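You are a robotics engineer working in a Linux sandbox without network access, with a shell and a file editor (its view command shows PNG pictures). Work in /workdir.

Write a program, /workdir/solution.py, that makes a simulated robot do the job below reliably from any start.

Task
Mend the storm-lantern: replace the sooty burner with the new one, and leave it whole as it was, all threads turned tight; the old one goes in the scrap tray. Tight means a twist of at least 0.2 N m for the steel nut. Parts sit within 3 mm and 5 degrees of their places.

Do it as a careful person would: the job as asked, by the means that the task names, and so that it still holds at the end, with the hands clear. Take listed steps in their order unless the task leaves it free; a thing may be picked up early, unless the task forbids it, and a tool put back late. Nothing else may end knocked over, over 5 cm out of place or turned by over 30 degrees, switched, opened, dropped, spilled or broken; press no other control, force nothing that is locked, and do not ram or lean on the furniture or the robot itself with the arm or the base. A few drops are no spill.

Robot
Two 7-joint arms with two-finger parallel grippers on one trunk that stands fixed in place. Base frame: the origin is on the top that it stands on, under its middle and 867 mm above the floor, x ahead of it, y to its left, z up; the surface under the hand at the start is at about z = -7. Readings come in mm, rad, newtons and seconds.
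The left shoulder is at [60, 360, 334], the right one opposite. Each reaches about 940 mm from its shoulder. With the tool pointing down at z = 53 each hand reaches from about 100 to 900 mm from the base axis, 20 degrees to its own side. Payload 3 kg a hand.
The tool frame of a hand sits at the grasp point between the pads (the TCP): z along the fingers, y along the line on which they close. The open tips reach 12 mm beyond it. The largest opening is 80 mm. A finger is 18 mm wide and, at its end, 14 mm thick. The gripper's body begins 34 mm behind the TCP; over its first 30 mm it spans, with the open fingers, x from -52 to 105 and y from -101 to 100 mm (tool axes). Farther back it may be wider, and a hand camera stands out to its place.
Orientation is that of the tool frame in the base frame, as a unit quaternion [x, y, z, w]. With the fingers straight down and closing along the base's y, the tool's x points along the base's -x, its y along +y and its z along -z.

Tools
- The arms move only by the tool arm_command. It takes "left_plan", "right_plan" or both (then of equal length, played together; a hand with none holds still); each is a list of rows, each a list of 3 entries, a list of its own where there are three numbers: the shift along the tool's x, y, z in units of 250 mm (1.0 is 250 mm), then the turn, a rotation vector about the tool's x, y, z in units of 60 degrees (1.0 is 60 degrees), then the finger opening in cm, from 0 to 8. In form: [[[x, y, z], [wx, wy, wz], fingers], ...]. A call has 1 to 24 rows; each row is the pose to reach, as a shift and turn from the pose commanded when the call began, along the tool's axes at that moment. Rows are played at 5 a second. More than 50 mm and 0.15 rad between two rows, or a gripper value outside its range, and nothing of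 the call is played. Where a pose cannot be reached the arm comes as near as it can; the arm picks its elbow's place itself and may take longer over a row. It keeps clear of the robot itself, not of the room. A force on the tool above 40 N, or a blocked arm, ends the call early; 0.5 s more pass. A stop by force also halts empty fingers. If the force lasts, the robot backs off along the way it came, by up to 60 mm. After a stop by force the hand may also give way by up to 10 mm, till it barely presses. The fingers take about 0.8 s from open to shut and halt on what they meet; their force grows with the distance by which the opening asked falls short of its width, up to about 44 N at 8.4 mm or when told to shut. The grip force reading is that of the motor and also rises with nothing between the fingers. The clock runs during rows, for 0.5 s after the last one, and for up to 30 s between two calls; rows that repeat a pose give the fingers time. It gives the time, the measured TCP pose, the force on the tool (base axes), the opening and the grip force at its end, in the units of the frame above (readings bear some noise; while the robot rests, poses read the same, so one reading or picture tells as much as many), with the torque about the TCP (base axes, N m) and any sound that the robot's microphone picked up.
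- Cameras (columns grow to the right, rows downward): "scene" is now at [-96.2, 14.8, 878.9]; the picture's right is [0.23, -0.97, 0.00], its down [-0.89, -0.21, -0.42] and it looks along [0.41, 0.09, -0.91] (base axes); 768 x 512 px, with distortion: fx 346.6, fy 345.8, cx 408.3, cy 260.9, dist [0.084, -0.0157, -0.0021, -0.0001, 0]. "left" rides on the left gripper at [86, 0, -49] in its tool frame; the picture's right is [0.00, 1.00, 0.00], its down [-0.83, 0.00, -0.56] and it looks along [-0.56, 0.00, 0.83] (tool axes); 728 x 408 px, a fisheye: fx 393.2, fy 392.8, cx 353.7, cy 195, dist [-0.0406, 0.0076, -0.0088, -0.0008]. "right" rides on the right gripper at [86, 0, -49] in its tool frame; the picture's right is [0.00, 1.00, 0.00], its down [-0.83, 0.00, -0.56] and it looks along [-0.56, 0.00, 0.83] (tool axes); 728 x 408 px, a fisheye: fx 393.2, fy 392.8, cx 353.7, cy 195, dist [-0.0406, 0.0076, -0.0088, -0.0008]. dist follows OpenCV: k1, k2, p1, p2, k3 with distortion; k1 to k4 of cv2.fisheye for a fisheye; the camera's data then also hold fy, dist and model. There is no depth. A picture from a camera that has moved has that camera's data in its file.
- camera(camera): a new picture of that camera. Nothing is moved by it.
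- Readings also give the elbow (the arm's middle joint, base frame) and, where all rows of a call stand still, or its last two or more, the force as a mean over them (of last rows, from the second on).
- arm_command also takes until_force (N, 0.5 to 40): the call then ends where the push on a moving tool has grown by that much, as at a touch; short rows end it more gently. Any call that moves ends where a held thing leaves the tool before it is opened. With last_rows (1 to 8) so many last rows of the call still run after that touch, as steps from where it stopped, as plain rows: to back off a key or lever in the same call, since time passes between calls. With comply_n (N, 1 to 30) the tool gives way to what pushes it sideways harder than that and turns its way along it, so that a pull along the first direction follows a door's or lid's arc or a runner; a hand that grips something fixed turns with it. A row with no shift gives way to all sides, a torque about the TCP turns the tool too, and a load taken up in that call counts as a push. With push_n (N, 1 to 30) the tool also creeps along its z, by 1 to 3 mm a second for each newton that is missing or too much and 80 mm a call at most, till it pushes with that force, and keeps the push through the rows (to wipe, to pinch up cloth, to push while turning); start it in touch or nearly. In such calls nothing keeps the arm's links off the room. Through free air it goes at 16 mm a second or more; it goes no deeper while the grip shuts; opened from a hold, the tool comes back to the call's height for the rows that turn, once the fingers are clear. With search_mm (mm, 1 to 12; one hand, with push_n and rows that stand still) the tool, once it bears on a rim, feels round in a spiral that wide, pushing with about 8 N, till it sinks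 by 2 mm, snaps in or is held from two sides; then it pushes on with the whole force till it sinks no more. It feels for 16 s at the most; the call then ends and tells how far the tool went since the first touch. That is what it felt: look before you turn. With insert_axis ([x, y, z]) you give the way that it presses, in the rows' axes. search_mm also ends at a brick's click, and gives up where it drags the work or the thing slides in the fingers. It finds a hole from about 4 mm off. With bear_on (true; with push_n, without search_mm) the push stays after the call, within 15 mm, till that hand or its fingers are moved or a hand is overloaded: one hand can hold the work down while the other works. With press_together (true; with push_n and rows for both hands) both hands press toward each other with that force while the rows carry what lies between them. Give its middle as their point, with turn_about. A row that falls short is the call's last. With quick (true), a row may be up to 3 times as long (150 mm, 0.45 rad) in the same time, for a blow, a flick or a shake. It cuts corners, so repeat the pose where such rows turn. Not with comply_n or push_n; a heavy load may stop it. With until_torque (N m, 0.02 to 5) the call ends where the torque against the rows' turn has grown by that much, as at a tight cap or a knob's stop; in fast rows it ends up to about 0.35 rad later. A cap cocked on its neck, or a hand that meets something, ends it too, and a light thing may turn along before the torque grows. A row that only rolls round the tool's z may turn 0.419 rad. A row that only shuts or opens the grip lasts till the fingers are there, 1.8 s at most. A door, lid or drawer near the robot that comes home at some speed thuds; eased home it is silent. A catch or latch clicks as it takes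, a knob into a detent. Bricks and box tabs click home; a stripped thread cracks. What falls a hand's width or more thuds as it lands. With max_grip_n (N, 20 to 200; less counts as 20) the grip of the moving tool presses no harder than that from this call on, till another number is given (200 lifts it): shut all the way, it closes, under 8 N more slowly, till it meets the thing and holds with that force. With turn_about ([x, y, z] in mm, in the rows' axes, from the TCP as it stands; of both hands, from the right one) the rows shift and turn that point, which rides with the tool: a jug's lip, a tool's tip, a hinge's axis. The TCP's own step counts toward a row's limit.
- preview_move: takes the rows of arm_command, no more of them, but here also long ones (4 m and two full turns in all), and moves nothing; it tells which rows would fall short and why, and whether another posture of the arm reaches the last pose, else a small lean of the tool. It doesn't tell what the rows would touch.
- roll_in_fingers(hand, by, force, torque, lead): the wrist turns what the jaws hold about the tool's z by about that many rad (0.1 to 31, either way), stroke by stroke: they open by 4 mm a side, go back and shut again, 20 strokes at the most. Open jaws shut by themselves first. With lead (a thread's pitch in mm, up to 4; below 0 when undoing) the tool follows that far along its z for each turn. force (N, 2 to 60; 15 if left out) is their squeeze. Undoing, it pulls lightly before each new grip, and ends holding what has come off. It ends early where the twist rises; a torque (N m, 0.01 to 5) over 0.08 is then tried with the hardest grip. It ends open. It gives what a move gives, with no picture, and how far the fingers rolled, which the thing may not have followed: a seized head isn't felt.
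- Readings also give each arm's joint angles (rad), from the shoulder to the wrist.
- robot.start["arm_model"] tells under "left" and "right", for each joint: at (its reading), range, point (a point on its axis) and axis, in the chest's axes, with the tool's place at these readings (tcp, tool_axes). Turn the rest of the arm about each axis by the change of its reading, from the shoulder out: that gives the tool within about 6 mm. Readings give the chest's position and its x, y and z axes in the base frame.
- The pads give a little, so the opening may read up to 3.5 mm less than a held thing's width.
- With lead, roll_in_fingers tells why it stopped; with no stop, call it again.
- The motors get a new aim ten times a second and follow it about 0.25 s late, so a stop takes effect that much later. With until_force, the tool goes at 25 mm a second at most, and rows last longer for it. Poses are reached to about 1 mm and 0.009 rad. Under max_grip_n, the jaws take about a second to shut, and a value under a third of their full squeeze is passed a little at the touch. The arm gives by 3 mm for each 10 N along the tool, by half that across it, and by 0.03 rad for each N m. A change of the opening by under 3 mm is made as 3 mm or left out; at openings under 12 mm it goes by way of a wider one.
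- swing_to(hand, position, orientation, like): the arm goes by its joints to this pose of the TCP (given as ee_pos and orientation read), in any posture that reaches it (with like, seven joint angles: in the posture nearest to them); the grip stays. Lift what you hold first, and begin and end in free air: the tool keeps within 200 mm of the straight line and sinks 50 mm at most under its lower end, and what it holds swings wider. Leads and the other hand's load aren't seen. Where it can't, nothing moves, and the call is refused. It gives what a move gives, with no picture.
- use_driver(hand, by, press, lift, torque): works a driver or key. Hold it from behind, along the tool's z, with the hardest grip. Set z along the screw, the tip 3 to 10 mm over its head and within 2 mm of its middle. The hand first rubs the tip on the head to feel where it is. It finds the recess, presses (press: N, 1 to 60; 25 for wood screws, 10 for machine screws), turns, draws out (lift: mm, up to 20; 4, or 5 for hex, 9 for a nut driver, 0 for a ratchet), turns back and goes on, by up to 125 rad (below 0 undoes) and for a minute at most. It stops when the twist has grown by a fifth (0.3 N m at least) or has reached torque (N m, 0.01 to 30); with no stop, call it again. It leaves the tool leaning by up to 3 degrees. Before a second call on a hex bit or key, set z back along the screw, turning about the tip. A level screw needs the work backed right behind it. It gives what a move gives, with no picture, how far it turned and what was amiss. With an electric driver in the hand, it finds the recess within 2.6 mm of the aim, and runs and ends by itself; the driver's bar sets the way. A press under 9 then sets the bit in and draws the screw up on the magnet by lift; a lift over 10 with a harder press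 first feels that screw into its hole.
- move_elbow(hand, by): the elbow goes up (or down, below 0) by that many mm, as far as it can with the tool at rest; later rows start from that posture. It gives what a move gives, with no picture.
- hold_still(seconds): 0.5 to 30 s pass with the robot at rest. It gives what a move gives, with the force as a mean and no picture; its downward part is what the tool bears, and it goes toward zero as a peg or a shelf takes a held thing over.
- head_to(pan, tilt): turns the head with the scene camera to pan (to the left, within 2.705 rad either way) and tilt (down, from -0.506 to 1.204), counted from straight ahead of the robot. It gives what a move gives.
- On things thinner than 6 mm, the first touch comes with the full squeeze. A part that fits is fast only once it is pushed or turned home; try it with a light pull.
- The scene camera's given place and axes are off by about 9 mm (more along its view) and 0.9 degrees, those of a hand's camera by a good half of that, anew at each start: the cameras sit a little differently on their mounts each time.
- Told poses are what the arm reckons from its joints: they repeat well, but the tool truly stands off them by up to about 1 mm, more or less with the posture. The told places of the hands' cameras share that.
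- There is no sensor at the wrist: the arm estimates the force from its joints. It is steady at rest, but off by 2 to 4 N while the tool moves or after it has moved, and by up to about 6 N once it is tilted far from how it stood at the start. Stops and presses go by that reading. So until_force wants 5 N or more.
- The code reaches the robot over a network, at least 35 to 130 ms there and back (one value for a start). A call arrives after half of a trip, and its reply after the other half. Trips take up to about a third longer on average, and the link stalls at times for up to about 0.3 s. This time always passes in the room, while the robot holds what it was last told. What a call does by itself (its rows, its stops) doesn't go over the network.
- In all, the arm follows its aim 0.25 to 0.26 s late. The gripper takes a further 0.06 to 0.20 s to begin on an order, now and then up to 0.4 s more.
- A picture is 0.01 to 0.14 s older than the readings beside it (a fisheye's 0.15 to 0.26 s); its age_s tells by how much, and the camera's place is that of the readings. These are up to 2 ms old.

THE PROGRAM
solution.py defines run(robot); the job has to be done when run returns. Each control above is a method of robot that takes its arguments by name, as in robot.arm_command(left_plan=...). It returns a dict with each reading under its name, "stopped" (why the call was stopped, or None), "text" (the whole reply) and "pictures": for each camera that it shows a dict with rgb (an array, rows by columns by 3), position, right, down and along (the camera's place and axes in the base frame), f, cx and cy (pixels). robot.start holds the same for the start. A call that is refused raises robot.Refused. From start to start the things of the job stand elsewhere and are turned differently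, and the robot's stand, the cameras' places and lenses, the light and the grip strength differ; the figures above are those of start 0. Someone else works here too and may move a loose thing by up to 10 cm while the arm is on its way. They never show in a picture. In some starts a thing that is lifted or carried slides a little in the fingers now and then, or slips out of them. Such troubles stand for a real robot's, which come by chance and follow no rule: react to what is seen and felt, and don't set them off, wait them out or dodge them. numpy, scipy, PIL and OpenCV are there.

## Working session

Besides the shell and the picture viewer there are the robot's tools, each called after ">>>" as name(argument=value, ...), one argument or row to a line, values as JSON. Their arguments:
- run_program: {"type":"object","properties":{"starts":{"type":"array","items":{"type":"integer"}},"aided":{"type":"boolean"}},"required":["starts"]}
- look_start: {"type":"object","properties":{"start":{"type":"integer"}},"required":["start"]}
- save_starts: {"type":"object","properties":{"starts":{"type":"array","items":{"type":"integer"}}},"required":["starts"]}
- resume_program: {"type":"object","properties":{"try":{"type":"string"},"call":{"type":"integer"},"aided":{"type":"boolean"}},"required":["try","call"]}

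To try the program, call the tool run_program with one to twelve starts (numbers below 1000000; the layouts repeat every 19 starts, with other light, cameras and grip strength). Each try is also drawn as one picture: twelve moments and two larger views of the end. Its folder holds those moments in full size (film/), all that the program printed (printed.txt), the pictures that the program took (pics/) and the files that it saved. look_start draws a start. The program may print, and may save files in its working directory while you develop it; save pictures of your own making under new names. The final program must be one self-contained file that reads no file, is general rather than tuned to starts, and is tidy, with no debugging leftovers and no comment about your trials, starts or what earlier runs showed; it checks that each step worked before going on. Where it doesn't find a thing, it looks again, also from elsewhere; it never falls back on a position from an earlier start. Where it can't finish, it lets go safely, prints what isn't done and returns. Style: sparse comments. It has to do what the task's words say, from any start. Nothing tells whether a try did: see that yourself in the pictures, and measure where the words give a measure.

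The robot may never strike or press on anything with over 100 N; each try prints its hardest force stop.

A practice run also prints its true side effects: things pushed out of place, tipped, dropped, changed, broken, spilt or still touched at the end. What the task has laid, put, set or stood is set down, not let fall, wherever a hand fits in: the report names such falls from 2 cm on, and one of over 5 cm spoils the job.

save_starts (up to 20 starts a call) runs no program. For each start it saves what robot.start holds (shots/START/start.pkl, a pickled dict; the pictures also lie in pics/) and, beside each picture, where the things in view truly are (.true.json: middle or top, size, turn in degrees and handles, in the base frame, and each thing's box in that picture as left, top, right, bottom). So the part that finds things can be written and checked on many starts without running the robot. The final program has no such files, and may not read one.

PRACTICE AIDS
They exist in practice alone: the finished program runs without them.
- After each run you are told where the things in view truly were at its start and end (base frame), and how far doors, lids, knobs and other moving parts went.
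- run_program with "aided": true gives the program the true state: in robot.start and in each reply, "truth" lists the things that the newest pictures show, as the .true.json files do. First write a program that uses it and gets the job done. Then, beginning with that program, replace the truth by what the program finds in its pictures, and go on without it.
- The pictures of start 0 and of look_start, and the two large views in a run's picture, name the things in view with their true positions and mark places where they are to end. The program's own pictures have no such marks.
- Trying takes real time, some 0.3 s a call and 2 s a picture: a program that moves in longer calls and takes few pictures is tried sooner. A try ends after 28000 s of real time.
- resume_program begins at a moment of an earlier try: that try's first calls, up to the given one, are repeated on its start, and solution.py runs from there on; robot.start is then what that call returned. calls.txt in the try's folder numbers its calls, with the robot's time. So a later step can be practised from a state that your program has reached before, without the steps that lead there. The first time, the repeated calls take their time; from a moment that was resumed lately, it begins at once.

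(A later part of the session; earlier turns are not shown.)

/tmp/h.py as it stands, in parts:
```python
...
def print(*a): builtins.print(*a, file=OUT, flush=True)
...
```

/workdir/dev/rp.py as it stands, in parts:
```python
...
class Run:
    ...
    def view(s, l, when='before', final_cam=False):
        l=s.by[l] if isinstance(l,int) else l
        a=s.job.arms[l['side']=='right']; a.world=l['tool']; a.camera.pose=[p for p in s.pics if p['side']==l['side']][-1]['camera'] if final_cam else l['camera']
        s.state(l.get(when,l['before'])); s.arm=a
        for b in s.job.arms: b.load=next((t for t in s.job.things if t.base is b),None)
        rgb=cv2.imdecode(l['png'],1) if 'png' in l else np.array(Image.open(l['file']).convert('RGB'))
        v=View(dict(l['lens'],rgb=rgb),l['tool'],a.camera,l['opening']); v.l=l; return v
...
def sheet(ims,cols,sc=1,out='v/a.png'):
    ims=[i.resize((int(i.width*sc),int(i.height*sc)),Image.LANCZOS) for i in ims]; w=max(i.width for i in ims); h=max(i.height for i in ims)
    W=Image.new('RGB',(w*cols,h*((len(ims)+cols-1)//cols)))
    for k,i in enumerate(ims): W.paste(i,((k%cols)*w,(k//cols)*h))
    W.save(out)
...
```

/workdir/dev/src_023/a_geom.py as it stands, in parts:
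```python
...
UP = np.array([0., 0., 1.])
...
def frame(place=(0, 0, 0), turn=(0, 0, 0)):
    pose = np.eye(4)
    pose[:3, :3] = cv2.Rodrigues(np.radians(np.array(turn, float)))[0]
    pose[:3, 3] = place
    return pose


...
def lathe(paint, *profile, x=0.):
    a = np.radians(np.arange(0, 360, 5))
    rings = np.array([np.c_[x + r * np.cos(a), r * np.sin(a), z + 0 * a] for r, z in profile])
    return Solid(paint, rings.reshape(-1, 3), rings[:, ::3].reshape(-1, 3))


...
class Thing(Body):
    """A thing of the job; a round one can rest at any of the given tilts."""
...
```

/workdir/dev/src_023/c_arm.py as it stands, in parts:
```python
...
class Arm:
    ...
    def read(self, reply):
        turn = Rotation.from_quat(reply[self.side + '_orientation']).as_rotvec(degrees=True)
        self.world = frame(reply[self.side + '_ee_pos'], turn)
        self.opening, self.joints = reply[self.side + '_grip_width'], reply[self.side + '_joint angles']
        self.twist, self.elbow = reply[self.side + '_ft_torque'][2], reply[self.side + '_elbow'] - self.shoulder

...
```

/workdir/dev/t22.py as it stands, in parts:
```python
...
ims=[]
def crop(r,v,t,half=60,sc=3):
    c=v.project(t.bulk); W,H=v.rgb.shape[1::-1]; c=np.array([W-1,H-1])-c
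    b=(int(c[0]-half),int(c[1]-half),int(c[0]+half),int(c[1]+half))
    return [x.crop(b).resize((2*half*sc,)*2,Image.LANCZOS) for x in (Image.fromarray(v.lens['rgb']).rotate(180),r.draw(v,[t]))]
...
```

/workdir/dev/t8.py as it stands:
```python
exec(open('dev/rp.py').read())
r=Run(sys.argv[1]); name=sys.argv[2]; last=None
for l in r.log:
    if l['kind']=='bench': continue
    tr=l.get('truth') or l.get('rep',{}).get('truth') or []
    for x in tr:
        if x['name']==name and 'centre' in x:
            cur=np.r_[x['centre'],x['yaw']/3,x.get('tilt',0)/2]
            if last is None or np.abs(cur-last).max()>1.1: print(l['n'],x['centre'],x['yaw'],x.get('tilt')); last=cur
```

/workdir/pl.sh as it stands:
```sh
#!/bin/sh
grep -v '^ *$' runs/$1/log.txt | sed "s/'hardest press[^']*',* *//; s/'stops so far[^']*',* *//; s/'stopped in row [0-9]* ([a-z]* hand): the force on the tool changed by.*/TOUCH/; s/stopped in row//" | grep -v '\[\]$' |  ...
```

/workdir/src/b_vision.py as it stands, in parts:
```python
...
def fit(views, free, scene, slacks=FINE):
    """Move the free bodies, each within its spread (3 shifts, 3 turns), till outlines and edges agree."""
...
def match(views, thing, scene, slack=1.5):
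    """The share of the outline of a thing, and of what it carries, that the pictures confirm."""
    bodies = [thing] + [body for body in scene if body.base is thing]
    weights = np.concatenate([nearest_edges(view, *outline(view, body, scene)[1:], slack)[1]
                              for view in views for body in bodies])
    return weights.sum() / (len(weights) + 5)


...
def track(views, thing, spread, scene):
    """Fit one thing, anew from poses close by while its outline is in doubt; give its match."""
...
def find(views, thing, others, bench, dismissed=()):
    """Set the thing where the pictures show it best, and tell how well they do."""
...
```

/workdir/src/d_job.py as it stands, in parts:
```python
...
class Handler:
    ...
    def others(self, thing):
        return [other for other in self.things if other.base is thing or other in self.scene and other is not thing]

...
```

```bash
cd /workdir && for s in 54 50 53 57; do echo == $s; ./pl.sh 023_start$s 200 | sed -n '/DROP sooty/,/DONE/p' | uniq | head -22; done
```

```text
== 54
1267.3 DROP sooty burner [296.7 376.7 99.8]
Trying again: the sooty burner left the fingers
1285.9 swing r [0.5 -0.5 -1.2 1.9 -0.4 1.5 0.1] [380 -769 449] 
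1291.5 swing l [0.2 -1.1 -0.2 2.7 -0.1 1.5 -0.3] [297 376 415] 
1292.6 find #733 1 s0.46 sooty burner [292 381 64] err [-2. -2.8 0.5] tilt 121/76
1300.1 swing l [0.5 -0.5 -1.2 1.9 -0.4 1.4 0.1] [380 770 450] 
1311.1 find #740 1 s0.47 sooty burner [292 381 64] err [-5.7 -0.1 6.3] tilt 51/76
1311.1 located #740 sooty burner [292 381 64] err [-5.7 -0.1 6.3] tilt 51/76 s0.47
1320.7 watch #744 r chimney [260 261 55] err [0.4 -1.2 0.4] s0.67
1328.6 grip #749 r [260.4 259.7 101.7] off [0. -0.2 0.3] yaw 96 lean 0 w 55.1 gf 19.7 f [-1.1 0.3 1.7] elb 544 chimney [260 261 55] err [0.4 -1.2 0.4]
1333.4 watch #752 r chimney [258 261 123] err [0.9 -1.2 0.6] s0.53 rel [0.1 -0. 0.7]
1340.5 #754 right [260. 260.9 101.8] f [-1.6, -0.5, 2.4] [TOUCH
1343.1 watch #757 r chimney [259 261 55] err [1.1 -0.3 0.5] s0.65
Trying again: no hand can get at the sooty burner
1348.0 watch #759 r chimney [259 261 55] err [1. -0.4 0.4] s0.63
1355.9 grip #764 r [260.4 260.3 101.3] off [0.4 -0. -0.1] yaw 96 lean 0 w 55.1 gf 19.4 f [-0.7 1.7 1.] elb 545 chimney [260 261 55] err [-0. -0.4 0.4]
1360.9 watch #767 r chimney [260 261 123] err [0.6 -0.5 1.] tilt 0/1 s0.49 rel [0.3 0.1 -0.1]
1368.5 #769 right [260.5 261.3 101.4] f [-1.3, 0.8, 2.1] [TOUCH
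1371.2 watch #772 r chimney [260 261 55] err [0.7 -1.1 0.5] s0.66
Trying again: no hand can get at the sooty burner
1376.0 watch #774 r chimney [260 261 55] err [0.3 -1.1 0.5] s0.64
1382.9 grip #778 r [260.1 260.5 101.8] off [-0. 0.5 0.3] yaw 96 lean 0 w 56.0 gf 16.8 f [-0.3 -0.2 2.3] elb 544 chimney [260 261 55] err [0.3 -1.1 0.5]
== 50
 726.6 DROP sooty burner [232.3 -95.5 105.6]
Trying again: the sooty burner left the fingers
 735.6 find #403 1 s0.55 sooty burner [244 -96 75] err [1.4 2. -8.7] tilt 0/52
 742.0 find #407 1 s0.52 sooty burner [244 -96 75] err [-3.6 -4.5 -0.3] tilt 50/52
 742.0 located #407 sooty burner [244 -96 75] err [-3.6 -4.5 -0.3] tilt 50/52 s0.52
Trying again: no hand can get at the sooty burner
 752.4 find #412 1 s0.53 sooty burner [244 -96 75] err [1.2 -1.6 -3.7] tilt 56/52
 752.4 located #412 sooty burner [244 -96 75] err [1.2 -1.6 -3.7] tilt 56/52 s0.65
 770.4 FISH #417 sooty burner [244 -96 75] err [2.7 -7.9 -6.3] tilt 90/52
 772.2 grip #418 l [243.6 -101.2 82.8] off [0.5 -0.3 0.1] yaw -220 lean 0 w 36.0 gf 28.0 f [0.4 -0.8 0.3] elb 608 sooty burner [242 -97 77] err [4.7 -6.9 -8.3] tilt 90/45
 779.9 watch #424 l scrap tray [285 -254 17] err [-0.1 -0.2 0.2] yaw 79 e-0.1 s0.66 | sooty burner [288 -251 105] err [4. -6.8 -8.5] tilt 90/44 s0.13 rel [13.1 -0.1 14.1]
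 786.0 #426 left [286. -254.8 37.6] f [1.5, 0.7, 1.7] [TOUCH
 795.6 find #433 1 s0.53 sooty burner [283 -246 30] err [-2.2 -4.2 -0.4] tilt 7/52
 795.6 located #433 sooty burner [283 -246 30] err [-2.2 -4.2 -0.4] tilt 7/52 s0.65
 795.6 DONE #433 scrap [] real 1117
== 53
 801.8 DROP sooty burner [230.9 151.2 101.1]
Trying again: the sooty burner left the fingers
 809.8 find #436 1 s0.45 sooty burner [229 151 65] err [1.1 5.1 -3.] tilt 0/72
 817.3 find #440 1 s0.49 sooty burner [229 151 65] err [-0.6 -0.3 5.6] tilt 51/72
 817.3 located #440 sooty burner [229 151 65] err [-0.6 -0.3 5.6] tilt 51/72 s0.49
Trying again: no hand can get at the sooty burner
 828.3 find #445 1 s0.58 sooty burner [229 151 65] err [0.5 0.9 9.5] tilt 0/72
 828.3 located #445 sooty burner [229 151 65] err [0.5 0.9 9.5] tilt 0/72 s0.58
 840.5 FISH #449 sooty burner [229 151 65] err [2.1 -3.5 4.9] tilt 90/72
 842.3 grip #450 r [229.8 151.9 69.9] off [0.3 -0. 0.] yaw 110 lean 0 w 36.0 gf 28.3 f [-1.7 0.1 0.2] elb 584 sooty burner [228 151 65] err [3.1 -3.5 4.9] tilt 90/75
 856.1 watch #456 r sooty burner [379 -77 73] err [-3.5 -2.9 4.9] tilt 90/75 s0.42 rel [13.5 -0.1 -0.]
 860.7 #458 right [380. -79.6 16.1] f [-2.0, 1.0, 0.7] [TOUCH
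 872.3 swing r [0.5 -0.5 -1.2 1.9 -0.4 1.4 0.1] [380 -770 449] 
 879.3 find #467 1 s0.80 sooty burner [376 -74 8] err [-0.5 -0.9 -0.6] tilt 90/92
 879.3 located #467 sooty burner [376 -74 8] err [-0.5 -0.9 -0.6] tilt 90/92 s0.80
 891.5 watch #473 l sooty burner [376 -74 8] err [-1.4 -0.9 0.4] tilt 91/92 s0.84
 898.2 grip #478 l [377.2 -75.9 7.9] off [0. 0.6 -0.6] yaw -211 lean 1 w 32.9 gf 26.9 f [1.7 1.9 1.3] elb 550 sooty burner [376 -74 8] err [-1.4 -0.9 0.4] tilt 91/92
 911.3 watch #485 l scrap tray [270 -164 12] err [-1.3 -1.3 1.4] yaw -89 e-0.6 s0.74 | sooty burner [274 -162 92] err [-1.9 -1. 1.5] tilt 119/122 s0.75 rel [-10.3 0.2 -1.9]
 916.9 #487 left [270.5 -163.4 22.3] f [0.9, 4.0, 1.7] [TOUCH
 919.5 watch #490 l sooty burner [264 -167 21] err [-0.3 0.3 -2.4] tilt 119/92 s0.48
Trying again: the sooty burner has moved
 919.5 DONE #490 scrap [] real 1214
== 57
 752.4 DROP sooty burner [242.2 142.3 106.7]
Trying again: the sooty burner left the fingers
 760.6 find #427 1 s0.70 sooty burner [242 142 68] err [0.1 0.2 -0.4]
 765.3 find #430 1 s0.69 sooty burner [242 142 68] err [0.1 -0.4 0.1]
 765.3 located #430 sooty burner [242 142 68] err [0.1 -0.4 0.1] s0.69
 773.2 watch #433 r lantern [242 143 99] err [-0. -0.6 -0.3] yaw -102 e-0.1 s0.70 | sooty burner [242 142 68] err [-0.1 0.2 0.] s0.72 rel [-0.3 -0. 71.]
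 775.3 watch #435 r lantern [242 143 99] err [-0.2 -0.9 -0.4] yaw -102 e-0.1 s0.66 | sooty burner [242 142 68] err [-0.3 -0.1 -0.1] s0.65 rel [-0.2 0.1 71.]
 782.3 grip #440 r [241.7 142.2 76.2] off [0. 0.3 -0.7] yaw 42 lean 0 w 32.7 gf 26.2 f [2. -1.4 2.6] elb 591 sooty burner [242 142 68] err [-0.3 -0.1 -0.1]
 790.9 watch #447 r scrap tray [226 -105 18] err [-0.4 -0. 1.6] yaw -102 e0.4 s0.71 | sooty burner [230 -104 99] err [-0. 0.1 0.3] tilt 52/51 s0.62 rel [-0.2 0. -1.2]
 797.0 #449 right [232.1 -97.3 36.7] f [2.4, -2.2, 1.0] [TOUCH
 799.6 watch #452 r sooty burner [233 -105 31] err [-1. -0. 0.2] tilt 51/52 s0.52
 799.6 DONE #452 scrap [] real 1054
```

```bash
cd /workdir && cat dev/t22.py; cat dev/sh.py
```

```text
exec(open('dev/rp.py').read())
ims=[]
def crop(r,v,t,half=60,sc=3):
    c=v.project(t.bulk); W,H=v.rgb.shape[1::-1]; c=np.array([W-1,H-1])-c
    b=(int(c[0]-half),int(c[1]-half),int(c[0]+half),int(c[1]+half))
    return [x.crop(b).resize((2*half*sc,)*2,Image.LANCZOS) for x in (Image.fromarray(v.lens['rgb']).rotate(180),r.draw(v,[t]))]
if __name__=='__main__':
  for name,ns in (('020_start52',(347,379)),('020_start66',(351,378))):
    r=Run(name)
    for n in ns:
        v=r.view(n); t=r.job.sooty; s=find([v],t,r.job.others(t),r.job.bench); ims+=crop(r,v,t)
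        print([x for x in v.l['truth'] if x['name']=='sooty burner'][0], v.pose[:3,3])
  sheet(ims,4)
exec(open('dev/rp.py').read())
r=Run(sys.argv[1]); ims=[]
crop='c' in sys.argv
for n in [int(a) for a in sys.argv[2:] if a.isdigit()]:
    n=min(r.by,key=lambda k:abs(k-n)); v=r.view(n,'after'); a,b=Image.fromarray(v.lens['rgb']).rotate(180),r.draw(v)
    if crop: a,b=[x.crop((254,40,494,220)).resize((720,540),Image.LANCZOS) for x in (a,b)]
    ims+=[a,b]
sheet(ims,2,1)
```

```bash
cd /workdir && for s in 58; do echo == $s; ./pl.sh 023_start$s 200 | sed -n '/DROP sooty/,/DONE/p' | uniq | head -30;  ./pl.sh 023_start$s 200 | sed -n '/DROP nut/,$p' | uniq | head -50; done; python dev/t8.py 023_start58 'sooty burner' | tail -8
```

```text
== 58
 592.1 DROP sooty burner [248.9 -29.3 182.8]
Trying again: the sooty burner left the fingers
 600.0 find #345 1 s0.64 sooty burner [249 -30 67] err [-0.3 -0.2 -0.8]
 605.2 find #349 1 s0.59 sooty burner [249 -30 67] err [0.4 0.8 -0.4]
 605.2 located #349 sooty burner [249 -30 67] err [0.4 0.8 -0.4] s0.59
 614.1 watch #352 l lantern [249 -30 98] err [-0.4 0.5 -1.1] yaw -101 e0.0 s0.75 | sooty burner [249 -30 67] err [0.2 0.9 -0.8] s0.58 rel [0.5 -0.5 71.]
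 616.1 watch #354 l lantern [249 -30 98] err [-0.4 1.1 -1.2] yaw -101 e0.0 s0.70 | sooty burner [249 -30 67] err [0.1 1.4 -0.9] s0.63 rel [0.4 -0.4 71.]
 622.9 grip #359 l [249.1 -28.7 75.1] off [0. -0.1 -0.] yaw -65 lean 0 w 33.0 gf 26.9 f [-1.6 -0.2 1.6] elb 624 sooty burner [249 -29 67] err [0.1 0.4 -0.9]
 630.9 watch #366 l scrap tray [240 -208 16] err [0.1 1.3 1.2] yaw -110 e0.5 s0.66 | sooty burner [240 -209 103] err [0.3 0.1 -0.4] tilt 1/0 s0.64 rel [-1.1 0. -0.4]
 637.0 #368 left [239.5 -206.2 40.2] f [-2.1, 1.0, 0.6] [TOUCH
 639.7 watch #371 l sooty burner [240 -207 32] err [-0.2 -0.2 -0.5] s0.63
 639.7 DONE #371 scrap [] real 924
 823.9 DROP nut [360.9 -240.3 150.1]
 828.2 #485 left [360.9 -240.4 186.] f [-1.0, 1.0, 1.6] ['heard: thud']
Trying again: the nut left the fingers
 839.8 swing l [1.3 0.4 -0.2 1.5 0.1 1.3 0.7] [361 -240 346] 
 840.8 find #494 1 s0.60 nut [324 -273 12] err [-0.3 0.6 -0.8] tilt 0/180
 847.9 find #498 1 s0.55 nut [324 -273 12] err [-0.5 1.4 -2.7] tilt 0/180
 847.9 located #498 nut [324 -273 12] err [-0.5 1.4 -2.7] tilt 0/180 s0.55
 855.5 watch #500 l nut [324 -273 12] err [0.5 1.5 -3.5] tilt 0/180 s0.65
 861.7 grip #505 l [323.6 -271.2 17.2] off [-0.9 0.3 0.7] yaw -96 lean 0 w 25.8 gf 26.6 f [-1.5 0. 3.8] elb 476 nut [323 -272 12] err [1.5 0.5 -3.5] tilt 0/180
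 868.2 watch #510 l lantern [249 -30 98] err [-0.2 0.3 -1.] yaw -101 e0.2 s0.69 | nut [258 24 246] err [-0.8 -4. -9.8] tilt 8/180 s0.48 rel [-6.9 -0.1 6.6]
 870.9 watch #513 l lantern [249 -30 98] err [-0.2 0.9 -1.1] yaw -101 e-0.1 s0.59 | nut [260 31 216] err [-1.5 -5.9 -9.4] tilt 0/172 s0.49 rel [-7.3 -0.1 6.8]
 877.1 #517 left [261.6 32.5 201.9] f [-2.2, 0.6, 1.9] [TOUCH
 878.7 watch #519 l lantern [249 -30 98] err [-0. 0.8 -1.] yaw -101 e-0.1 s0.61 | nut [261 31 216] err [-1.5 -6.1 -9.2] tilt 0/172 s0.49 rel [-7.4 -0.1 6.9]
 883.5 #521 left [262.1 31.7 201.8] f [-0.8, 1.1, 2.0] [TOUCH
 885.0 watch #523 l lantern [249 -30 98] err [-0. 0.7 -1.] yaw -101 e-0.1 s0.61 | nut [261 30 217] err [-1.2 -6. -9.6] tilt 0/172 s0.50 rel [-7.3 -0.1 6.8]
 890.5 #526 left [261.9 33.6 201.7] f [-1.5, 0.6, 2.0] [TOUCH
 892.0 watch #528 l lantern [249 -30 98] err [-0.1 0.9 -1.] yaw -101 e-0.1 s0.61 | nut [262 32 217] err [-1.9 -6.3 -9.8] tilt 0/172 s0.49 rel [-7.6 -0.1 7.]
 898.3 #532 left [263.3 32.5 201.6] f [-1.8, 0.9, 3.1] [TOUCH
 899.5 #533 left [263.3 32.5 201.6] f [-1.4, 0.7, 2.6] ['heard: thud']
 900.8 watch #535 l nut [317 74 18] err [-55.9 -49.7 169.1] tilt 0/90 s0.13
Trying again: the nut is not in its place
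 905.8 find #539 1 s0.51 nut [317 74 18] err [-60.8 -41. 165.6] tilt 103/90
 905.8 located #539 nut [317 74 18] err [-60.8 -41. 165.6] tilt 103/90 s0.63
 913.6 find #542 1 s0.45 nut [317 74 18] err [-53.7 -52.9 165.2] tilt 90/90
 913.6 watch #542 l nut [317 74 18] err [-53.7 -52.9 165.2] tilt 90/90 s0.45
Trying again: the nut is not where it was
 920.9 find #546 1 s0.54 nut [317 74 18] err [-72.1 -146.1 164.4] tilt 90/90
 926.0 find #549 1 s0.30 nut [360 -319 3] err [-208.4 49.9 6.] tilt 107/0
 937.3 swing l [-0.2 -0.5 -0.1 2.3 -0.2 1.8 -0.2] [344 479 420] 
 943.0 swing l [0.5 -0.5 -1.2 1.9 -0.4 1.5 0.1] [379 770 449] 
 948.4 swing r [-0.2 -0.5 -0.1 2.3 -0.2 1.8 -0.2] [344 -479 420] 
 951.9 find #569 4 s0.56 nut [360 -319 3] err [-207.7 47.6 6.1] tilt 107/0
 965.6 swing r [0.5 -0.5 -1.2 1.9 -0.4 1.4 0.1] [379 -770 450] 
 976.0 swing l [1.2 0.1 0. 1.9 0.4 1.1 -1.4] [209 -230 370] 
 978.0 find #578 1 s0.46 nut [360 -319 3] err [-206.6 48.7 6.4] tilt 120/0
 978.0 located #578 nut [360 -319 3] err [-206.6 48.7 6.4] tilt 120/0 s0.58
 993.6 FISH #583 sooty burner [240 -207 32] err [-3.7 2.8 -5.2] tilt 90/0
 995.4 grip #584 l [239.9 -207.6 27.1] off [0.1 -0.4 0.3] yaw -40 lean 20 w 33.6 gf 27.4 f [0.1 0.5 1.9] elb 506 sooty burner [240 -208 32] err [-3.7 3.8 -5.2] tilt 90/0
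1006.8 watch #590 l sooty burner [380 -240 86] err [0.4 4.9 -4.7] tilt 90/0 s0.09 rel [13. 0. 5.1]
1012.4 #592 left [380.4 -241.1 14.3] f [-1.9, 0.4, 0.9] [TOUCH
Trying again: no hand can get at the nut
1021.4 find #599 1 s0.85 sooty burner [380 -241 19] err [0.3 0.3 -1.2]
1021.4 located #599 sooty burner [380 -241 19] err [0.3 0.3 -1.2] s0.85
Trying again: no hand can get at the nut
1034.1 find #604 1 s0.56 nut [360 -319 3] err [-206.4 47.7 6.8] tilt 123/0
1034.1 located #604 nut [360 -319 3] err [-206.4 47.7 6.8] tilt 123/0 s0.56
1034.1 FISH #604 nut [360 -319 3] err [-206.4 47.7 6.8] tilt 123/0
Trying again: no hand can get at the nut
1042.6 find #609 1 s0.58 nut [360 -319 3] err [-207.3 48.6 6.8] tilt 123/0
1042.6 located #609 nut [360 -319 3] err [-207.3 48.6 6.8] tilt 123/0 s0.58
367 [239.0, -207.0, 57.0] -86.0 1
368 [240.0, -207.0, 32.0] -86.0 0
585 [246.0, -212.0, 63.0] -86.0 0
586 [246.0, -212.0, 277.0] -86.0 0
587 [381.0, -240.0, 277.0] -135.0 0
589 [380.0, -240.0, 86.0] -135.0 0
591 [380.0, -240.0, 41.0] -135.0 0
592 [380.0, -241.0, 19.0] -135.0 0
```

```bash
cd /workdir && cat > dev/t29.py <<'E'
__name__='x'
exec(open('dev/t22.py').read())
r=Run('023_start58'); j=r.job
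for n in (494,498,500,510,539,578):
    v=r.view(n); t=[x for x in j.nuts if x.lost or x.base in j.arms]; t=t[0] if t else min(j.nuts,key=lambda x:norm(x.bulk-(324,-273,12)))
    if n in (500,510): r.view(n,'after')
    else: s=find([v],t,j.others(t),j.bench)
    ims+=crop(r,v,t,75 if n in (500,510) else 50,2 if n in (500,510) else 3); print(n,t.tilt,t.bulk,match([v],t,[t]+j.others(t)))
sheet(ims,4)
E
python dev/t29.py; for s in 50 53 57 64 65; do echo == $s; ./pl.sh 023_start$s 200 | sed -n '/DROP nut/,$p' | uniq | grep -v swing | head -9; done
```

```text
494 8.780279749131513e-06 [ 323.7 -272.4   13.2] 0.5951166603184512
498 2.0962807362892897e-05 [ 323.5 -271.6   11.3] 0.5523344006742107
500 4.015697261646599e-05 [ 324.5 -271.5   10.5] 0.645258327040537
510 8.049317148375295 [257.1  19.8 238.2] 0.48196313668157253
539 102.89353691671872 [256.5  34.9 183.1] 0.6332068355496522
578 119.90938423106212 [ 155.2 -270.3    8.4] 0.5793717827838538
== 50
 929.6 DROP nut [319.8 59.5 150.7]
 933.3 #521 left [320.1 60.2 186.1] f [1.5, -0.2, -0.6] ['heard: thud']
Trying again: the nut left the fingers
 938.0 find #526 1 s0.75 nut [320 60 4] err [0.1 -0.4 -0.9]
 946.4 find #530 1 s0.65 nut [320 60 4] err [0.7 0. -1.2]
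 946.4 located #530 nut [320 60 4] err [0.7 0. -1.2] s0.65
 957.8 watch #535 l nut [320 60 4] err [-0.5 -0.5 -0.5] s0.68
 964.3 grip #540 l [319.5 60. 11.7] off [0. 0.5 0.2] yaw -138 lean 0 w 26.4 gf 27.9 f [0.6 -1.9 1.] elb 595 nut [320 60 4] err [-0.5 -0.5 -0.5]
 974.0 watch #548 l lantern [226 -99 98] err [0.2 0.6 -0.3] yaw -55 e0.5 s0.71 | nut [194 -53 243] err [0.8 -1.2 -0.2] s0.80 rel [-0.4 -0. 0.2]
== 53
1051.2 DROP nut [359.4 -19.6 145.6]
1055.5 #577 right [359.3 -19.8 185.4] f [-1.3, 1.7, -0.7] ['heard: thud']
Trying again: the nut left the fingers
1062.6 find #582 1 s0.73 nut [359 -19 -1] err [2. -0.1 -0.4]
1067.2 find #584 1 s0.63 nut [359 -19 -1] err [1.7 0. -1.2]
1067.2 located #584 nut [359 -19 -1] err [1.7 0. -1.2] s0.63
1077.9 watch #589 r nut [359 -19 -1] err [0.5 0.1 -0.3] s0.73
1083.5 grip #593 r [359.1 -18.2 6.2] off [-0.4 0.7 -0.5] yaw 132 lean 0 w 25.9 gf 29.0 f [-1.1 1.5 0.4] elb 577 nut [360 -19 -1] err [-0.5 0.1 -0.3]
1090.0 watch #598 r lantern [229 157 94] err [1.2 -0.7 -0.8] yaw -102 e-0.1 s0.64 | nut [240 210 239] err [0.8 0.5 -0.7] s0.76 rel [0.7 -0. -0.9]
== 57
 916.3 DROP nut [398. 304.5 150.9]
 920.1 #532 right [398.4 304.5 185.8] f [-0.5, -2.3, 3.3] ['heard: thud']
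Trying again: the nut left the fingers
 924.8 find #537 1 s0.70 nut [398 306 5] err [0.2 0.3 -0.9]
 931.8 find #541 1 s0.59 nut [398 306 5] err [1.2 -0. -1.2]
 931.8 located #541 nut [398 306 5] err [1.2 -0. -1.2] s0.59
 943.1 watch #546 r nut [398 306 5] err [-0.2 -0.5 -1.3] s0.60
 949.6 grip #551 r [398.1 305.7 11.6] off [0.3 0.2 -0.1] yaw 126 lean 10 w 26.2 gf 29.5 f [-0.6 -2.9 0.3] elb 390 nut [398 306 5] err [-0.2 -0.5 -1.3]
 955.4 watch #556 r lantern [242 143 99] err [0.2 -0.9 -0.3] yaw -102 e-0.2 s0.67 | nut [254 197 245] err [-0.5 0. 0.] s0.72 rel [-0.1 0. -1.]
== 64
1081.4 DROP nut [320. -19.6 148.]
1085.1 #653 left [320.2 -19.3 185.2] f [0.1, -0.2, -2.1] ['heard: thud']
Trying again: the nut left the fingers
1090.3 find #658 1 s0.77 nut [315 -13 1] err [-0.4 0.3 -0.3]
1100.6 find #662 1 s0.59 nut [315 -13 1] err [0.3 0.5 -0.7]
1100.6 located #662 nut [315 -13 1] err [0.3 0.5 -0.7] s0.59
1113.2 watch #667 l nut [315 -13 1] err [-0.4 0.8 -0.2] s0.81
1116.3 #669 left [314.7 -12. 14.7] f [1.6, 1.7, -0.5] [TOUCH
Trying again: the hand met something
== 65
```

View /workdir/v/a.png

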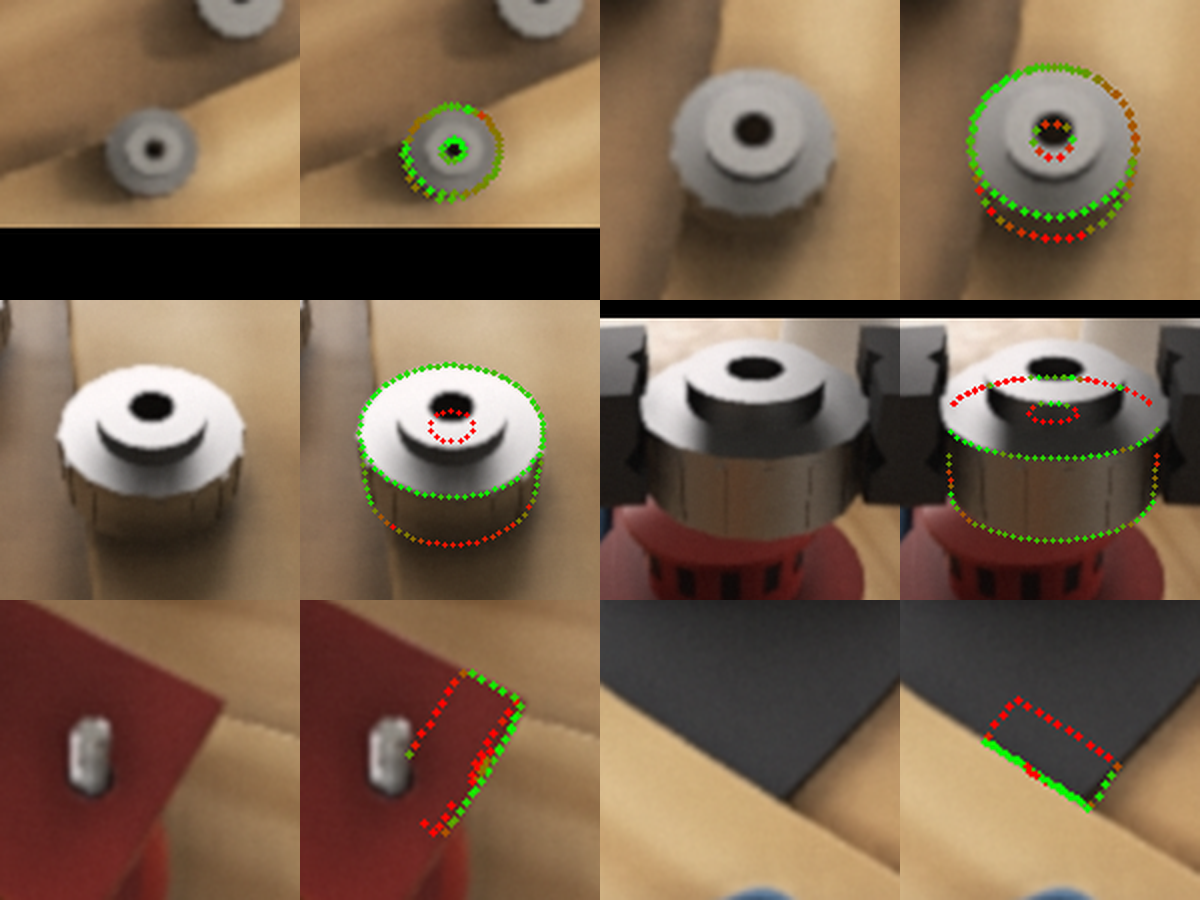

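```bash
cd /workdir && cat > dev/t30.py <<'E'
__name__='x'
exec(open('dev/t22.py').read())
r=Run('023_start58'); j=r.job
def nut(z1,z0,rb,R=13.5):
    return [lathe('steel', (R, z1), (R, 15)), lathe('face', (R, 15.02)), lathe('dark', (3.1, 15.05)),
       lathe('face', (rb, z0), (R, z1)), lathe(None,(rb,0),(rb,z0)), lathe('hole', (rb, -.02)), lathe('dark', (3.1, -.05))]
data=[]
for n in (498,500,510,513):
    v=r.view(n); t=[x for x in j.nuts if x.lost or x.base in j.arms]; t=t[0] if t else min(j.nuts,key=lambda x:norm(x.bulk-(324,-273,12)))
    c=min([x['centre'] for x in v.l['truth'] if x['name']=='steel nut'],key=lambda c:norm(np.array(c)-(v.tool[:3,3] if n>505 else (324,-273,12))))
    data.append([v,frame(np.array(c)+UP*7.5,(180,0,0))])
def ev(p,show=False):
    t=Thing('nut',nut(*p),7.5,(0,)); s=[]
    for d in data:
        t.pose=d[1]; s.append(track([d[0]],t,(3,3,3,5,5,.1),[t])); fit([d[0]],{t:(3,3,3,5,5,.1)},[t]); s[-1]=match([d[0]],t,[t])
        if show:
            d[1]=t.pose; j.things=[t]; t.lost=False; ims.extend(crop(r,d[0],t,75,2))
    return np.array(s)
p=[6,3,7.3,13.5]; ev(p,True); ims.clear()
for it in range(2):
  for k in range(4):
    c=[(ev(p[:k]+[p[k]+d]+p[k+1:]).mean(),p[k]+d) for d in np.array((-1,-.5,0,.5,1))*(1,1,.5,.3)[k]/(1+it)]
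    p[k]=max(c)[1]; print(k,[(round(float(a),3),round(float(b),2)) for a,b in c])
print(p,ev(p,True)*100); sheet(ims,4)
E
python dev/t30.py
```

```text
0 [(0.522, 5.0), (0.508, 5.5), (0.501, 6.0), (0.488, 6.5), (0.475, 7.0)]
1 [(0.519, 2.0), (0.523, 2.5), (0.522, 3.0), (0.523, 3.5), (0.523, 4.0)]
2 [(0.51, 6.8), (0.512, 7.05), (0.523, 7.3), (0.523, 7.55), (0.53, 7.8)]
3 [(0.539, 13.2), (0.536, 13.35), (0.53, 13.5), (0.53, 13.65), (0.523, 13.8)]
0 [(0.586, 4.5), (0.566, 4.75), (0.539, 5.0), (0.522, 5.25), (0.51, 5.5)]
1 [(0.586, 3.5), (0.586, 3.75), (0.586, 4.0), (0.586, 4.25), (0.586, 4.5)]
2 [(0.57, 7.55), (0.577, 7.67), (0.586, 7.8), (0.595, 7.92), (0.598, 8.05)]
3 [(0.604, 13.05), (0.601, 13.12), (0.598, 13.2), (0.596, 13.27), (0.594, 13.35)]
[np.float64(4.5), np.float64(4.5), np.float64(8.05), np.float64(13.049999999999999)] [53.8 62.3 61.8 63.8]
```

View /workdir/v/a.png

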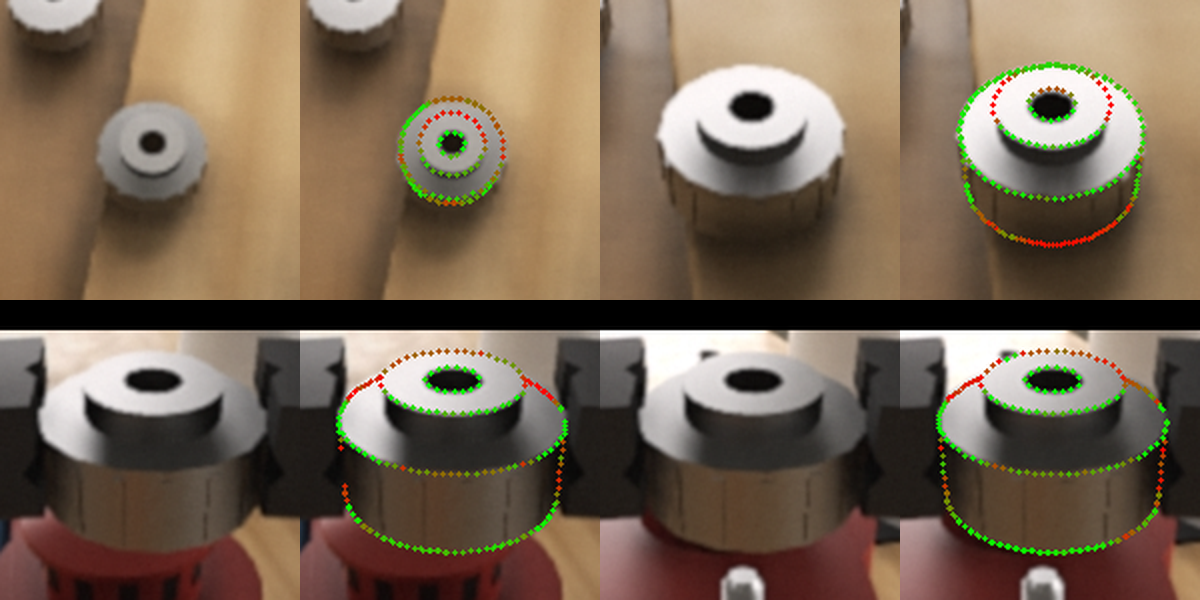

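```bash
cd /workdir && ./pl.sh 023_start65 210 | sed -n '/the nut left/,$p' | uniq | grep -vE 'swing|turn ' | awk '!/watch.*lantern.*nut/ || c++<4' | head -70; ./pl.sh 023_start65 210 | grep -B7 'the nut left' | head -12; grep FAULTS runs/023_start65/log.txt
```

```text
Trying again: the nut left the fingers
 614.7 find #313 1 s0.68 nut [275 -16 179] err [-1. -4.4 -6.7] tilt 180/0
 620.4 find #316 1 s0.82 nut [275 -16 179] err [-0.6 -0.4 -0.7]
 620.4 located #316 nut [275 -16 179] err [-0.6 -0.4 -0.7] s0.82
 630.1 watch #320 l lantern [276 39 93] err [-0.5 -0.4 -0.9] yaw -91 e0.5 s0.70 | nut [275 -16 179] err [-0.2 -0.4 -0.5] s0.78 rel [-55. 0.2 187.2]
 637.3 grip #325 l [275. -16.2 186.3] off [0.2 0.2 -0.2] yaw -253 lean 0 w 25.9 gf 30.2 f [0. 1.1 1.4] elb 656 nut [275 -16 179] err [-0.2 -0.4 -0.5]
 648.1 find #332 1 s0.47 lantern [265 -73 93] err [-0.3 -0.1 -1.4] yaw 83 e-0.7
 648.1 watch #332 l lantern [265 -73 93] err [-0.3 -0.1 -1.4] yaw 83 e-0.7 s0.47 | nut [272 -19 179] err [-13.3 -107.7 -1.] s0.13 rel [-54. -1.2 187.1]
Trying again: the lantern is not where it was
 661.7 find #336 1 s0.54 lantern [265 -73 93] err [0.1 -0.1 -1.9] yaw 83 e-1.2
 661.7 located #336 lantern [265 -73 93] err [0.1 -0.1 -1.9] yaw 83 e-1.2 s0.54
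 675.5 watch #341 l nut [272 -19 179] err [-15.8 -109.3 2.4] s0.17
Trying again: the nut is not in its place
 685.6 find #346 1 s0.73 nut [272 -19 179] err [1.1 1.1 -3.3]
 690.2 find #349 1 s0.85 nut [272 -19 179] err [0.2 -0. -0.8]
 690.2 located #349 nut [272 -19 179] err [0.2 -0. -0.8] s0.85
 690.2 DONE #349 unscrew ['nut'] real 951
 694.8 watch #352 l lantern [265 -73 93] err [-0.4 -0.4 -1.] yaw 83 e-0.8 s0.65 | hood [265 -73 173] err [-0.5 -0.3 -0.7] yaw 82 e0.0 s0.68 rel [0. 0.1 168.]
 696.6 watch #354 l lantern [265 -73 93] err [-0.2 -0.1 -0.9] yaw 83 e-0.7 s0.61 | hood [265 -73 173] err [-0.4 -0. -0.6] yaw 82 e-0.0 s0.60 rel [0.1 0.2 168.]
 701.9 grip #357 l [264.4 -73.2 167.8] off [-0.2 -0.2 0.4] yaw -98 lean 0 w 65.1 gf 29.1 f [0.4 2.1 0.4] elb 643 hood [265 -73 173] err [-0.4 -0. -0.6] yaw 82 e-0.0
 709.8 #361 left [298.8 100.1 225.8] f [-1.2, 2.5, -1.2] ['heard: thud']
 714.2 watch #366 l hood [304 102 91] err [-0.8 0.4 -1.2] yaw 31 e-0.1 tilt 20/20 s0.73 rel [2.2 -0. 1.1]
Trying again: the hood has turned in the fingers
 725.0 watch #371 l hood [300 100 92] err [-0.2 0.2 -0.6] yaw -150 e-0.5 s0.75 rel [2.3 -0. 0.7]
 730.7 #373 left [302.2 101. 16.1] f [0.1, 2.0, -0.3] [TOUCH
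 733.4 watch #376 l hood [301 100 21] err [-0.9 -0.2 0.1] yaw -150 e0.1 s0.82
 733.4 DONE #376 remove ['hood'] real 1005
 742.3 watch #380 l lantern [266 -74 93] err [-1.5 0.3 -0.9] yaw 83 e0.3 s0.57 | chimney [264 -74 104] err [-0.2 -0.1 -0.6] s0.55 rel [-0.4 0.7 150.]
 744.9 watch #382 l lantern [266 -74 93] err [-1.5 0.2 -0.9] yaw 83 e0.1 s0.59 | chimney [264 -74 104] err [-0.6 -0.3 -0.5] s0.60 rel [-0.7 1. 150.1]
 753.4 grip #387 l [263.5 -74.3 148.9] off [0.1 0. -0.6] yaw -133 lean 0 w 55.6 gf 18.6 f [0.3 1.1 -0.5] elb 638 chimney [264 -74 104] err [-0.6 -0.3 -0.5]
 769.1 watch #394 l chimney [400 61 116] err [-0.7 -0.4 -0.4] s0.60 rel [0.7 -0.1 -0.7]
 776.4 #396 left [400.2 59.9 91.1] f [-0.6, 2.5, -0.5] [TOUCH
 779.2 watch #399 l chimney [400 60 46] err [-0.2 -0.1 -0.] s0.63
 779.2 DONE #399 remove ['chimney'] real 1069
Trying again: no hand can get at the sooty burner
 779.2 FISH #399 sooty burner [265 -74 62] err [0.2 0.5 -0.6]
Trying again: no hand can get at the sooty burner
 798.4 find #404 1 s0.61 sooty burner [265 -74 62] err [0.5 3.7 11.9]
 798.4 located #404 sooty burner [265 -74 62] err [0.5 3.7 11.9] s0.61
Trying again: no hand can get at the sooty burner
 798.4 FISH #404 sooty burner [265 -74 62] err [0.5 3.7 11.9]
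Trying again: no hand can get at the sooty burner
 816.5 find #411 1 s0.61 sooty burner [265 -74 62] err [-0.2 0.1 -1.]
 816.5 located #411 sooty burner [265 -74 62] err [-0.2 0.1 -1.] s0.61
Trying again: no hand can get at the sooty burner
 816.5 FISH #411 sooty burner [265 -74 62] err [-0.2 0.1 -1.]
Trying again: no hand can get at the sooty burner
 831.0 find #416 1 s0.57 sooty burner [265 -74 62] err [0.7 3.9 12.]
 831.0 located #416 sooty burner [265 -74 62] err [0.7 3.9 12.] s0.57
Trying again: no hand can get at the sooty burner
 831.0 FISH #416 sooty burner [265 -74 62] err [0.7 3.9 12.]
Trying again: no hand can get at the sooty burner
 847.0 find #421 1 s0.62 sooty burner [265 -74 62] err [-0.1 0.6 -0.1]
 847.0 located #421 sooty burner [265 -74 62] err [-0.1 0.6 -0.1] s0.62
Trying again: no hand can get at the sooty burner
 847.0 FISH #421 sooty burner [265 -74 62] err [-0.1 0.6 -0.1]
Trying again: no hand can get at the sooty burner
 860.8 find #426 1 s0.60 sooty burner [265 -74 62] err [-0.4 0.4 -0.6]
 860.8 located #426 sooty burner [265 -74 62] err [-0.4 0.4 -0.6] s0.60
Trying again: no hand can get at the sooty burner
 860.8 FISH #426 sooty burner [265 -74 62] err [-0.4 0.4 -0.6]
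Trying again: no hand can get at the sooty burner
 860.8 find #427 1 s0.58 sooty burner [265 -74 62] err [-0.7 -0.1 4.3] tilt 121/0
 860.8 located #427 sooty burner [265 -74 62] err [-0.7 -0.1 4.3] tilt 121/0 s0.58
Trying again: no hand can get at the sooty burner
 860.8 FISH #427 sooty burner [265 -74 62] err [-0.7 -0.1 4.3] tilt 121/0
Trying again: no hand can get at the sooty burner
 883.9 find #432 1 s0.62 sooty burner [265 -74 62] err [-0.5 0.4 -0.3]
 883.9 located #432 sooty burner [265 -74 62] err [-0.5 0.4 -0.3] s0.62
Trying again: no hand can get at the sooty burner
 568.2 watch #287 l lantern [276 39 93] err [-0.5 0.1 -0.9] yaw -91 e0.3 s0.73 | nut [275 -16 178] err [-0.1 0.1 -0.6] s0.77 rel [-55. -0. 186.]
 575.5 grip #292 l [275.3 -16.1 185.5] off [0.4 -0.2 0.1] yaw -253 lean 0 w 25.8 gf 29.6 f [0.4 0.6 -0.1] elb 656 nut [275 -16 178] err [-0.1 0.1 -0.6]
 579.0 turn 296 w 25.6 tz -0.02 [(93, -91), (-2, -54), (178, -180)]
 585.4 watch #297 l lantern [276 39 93] err [-0.3 0.2 -0.9] yaw -91 e0.4 s0.72 | nut [275 -16 178] err [0.3 0. 0.4] s0.78 rel [-55.2 -0.1 187.]
 592.4 grip #302 l [274.6 -16.3 186.4] off [-0.7 -0.3 -0.] yaw -253 lean 0 w 25.6 gf 29.2 f [1. 2.4 2.2] elb 655 nut [275 -16 178] err [0.3 0. 0.4]
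 595.9 turn 296 w 25.6 tz -0.16 [(93, -91), (-2, -54), (179, 117)]
 604.3 #306 left [274.9 -16.7 293.1] f [-0.2, 2.7, -0.8] [' 4 (left hand): the held thing left the tool; the commanded pose is now the measured one']
Trying again: the nut left the fingers
 202.8 FAULTS ['sooty-', 'new+', np.str_('nut+')]
```

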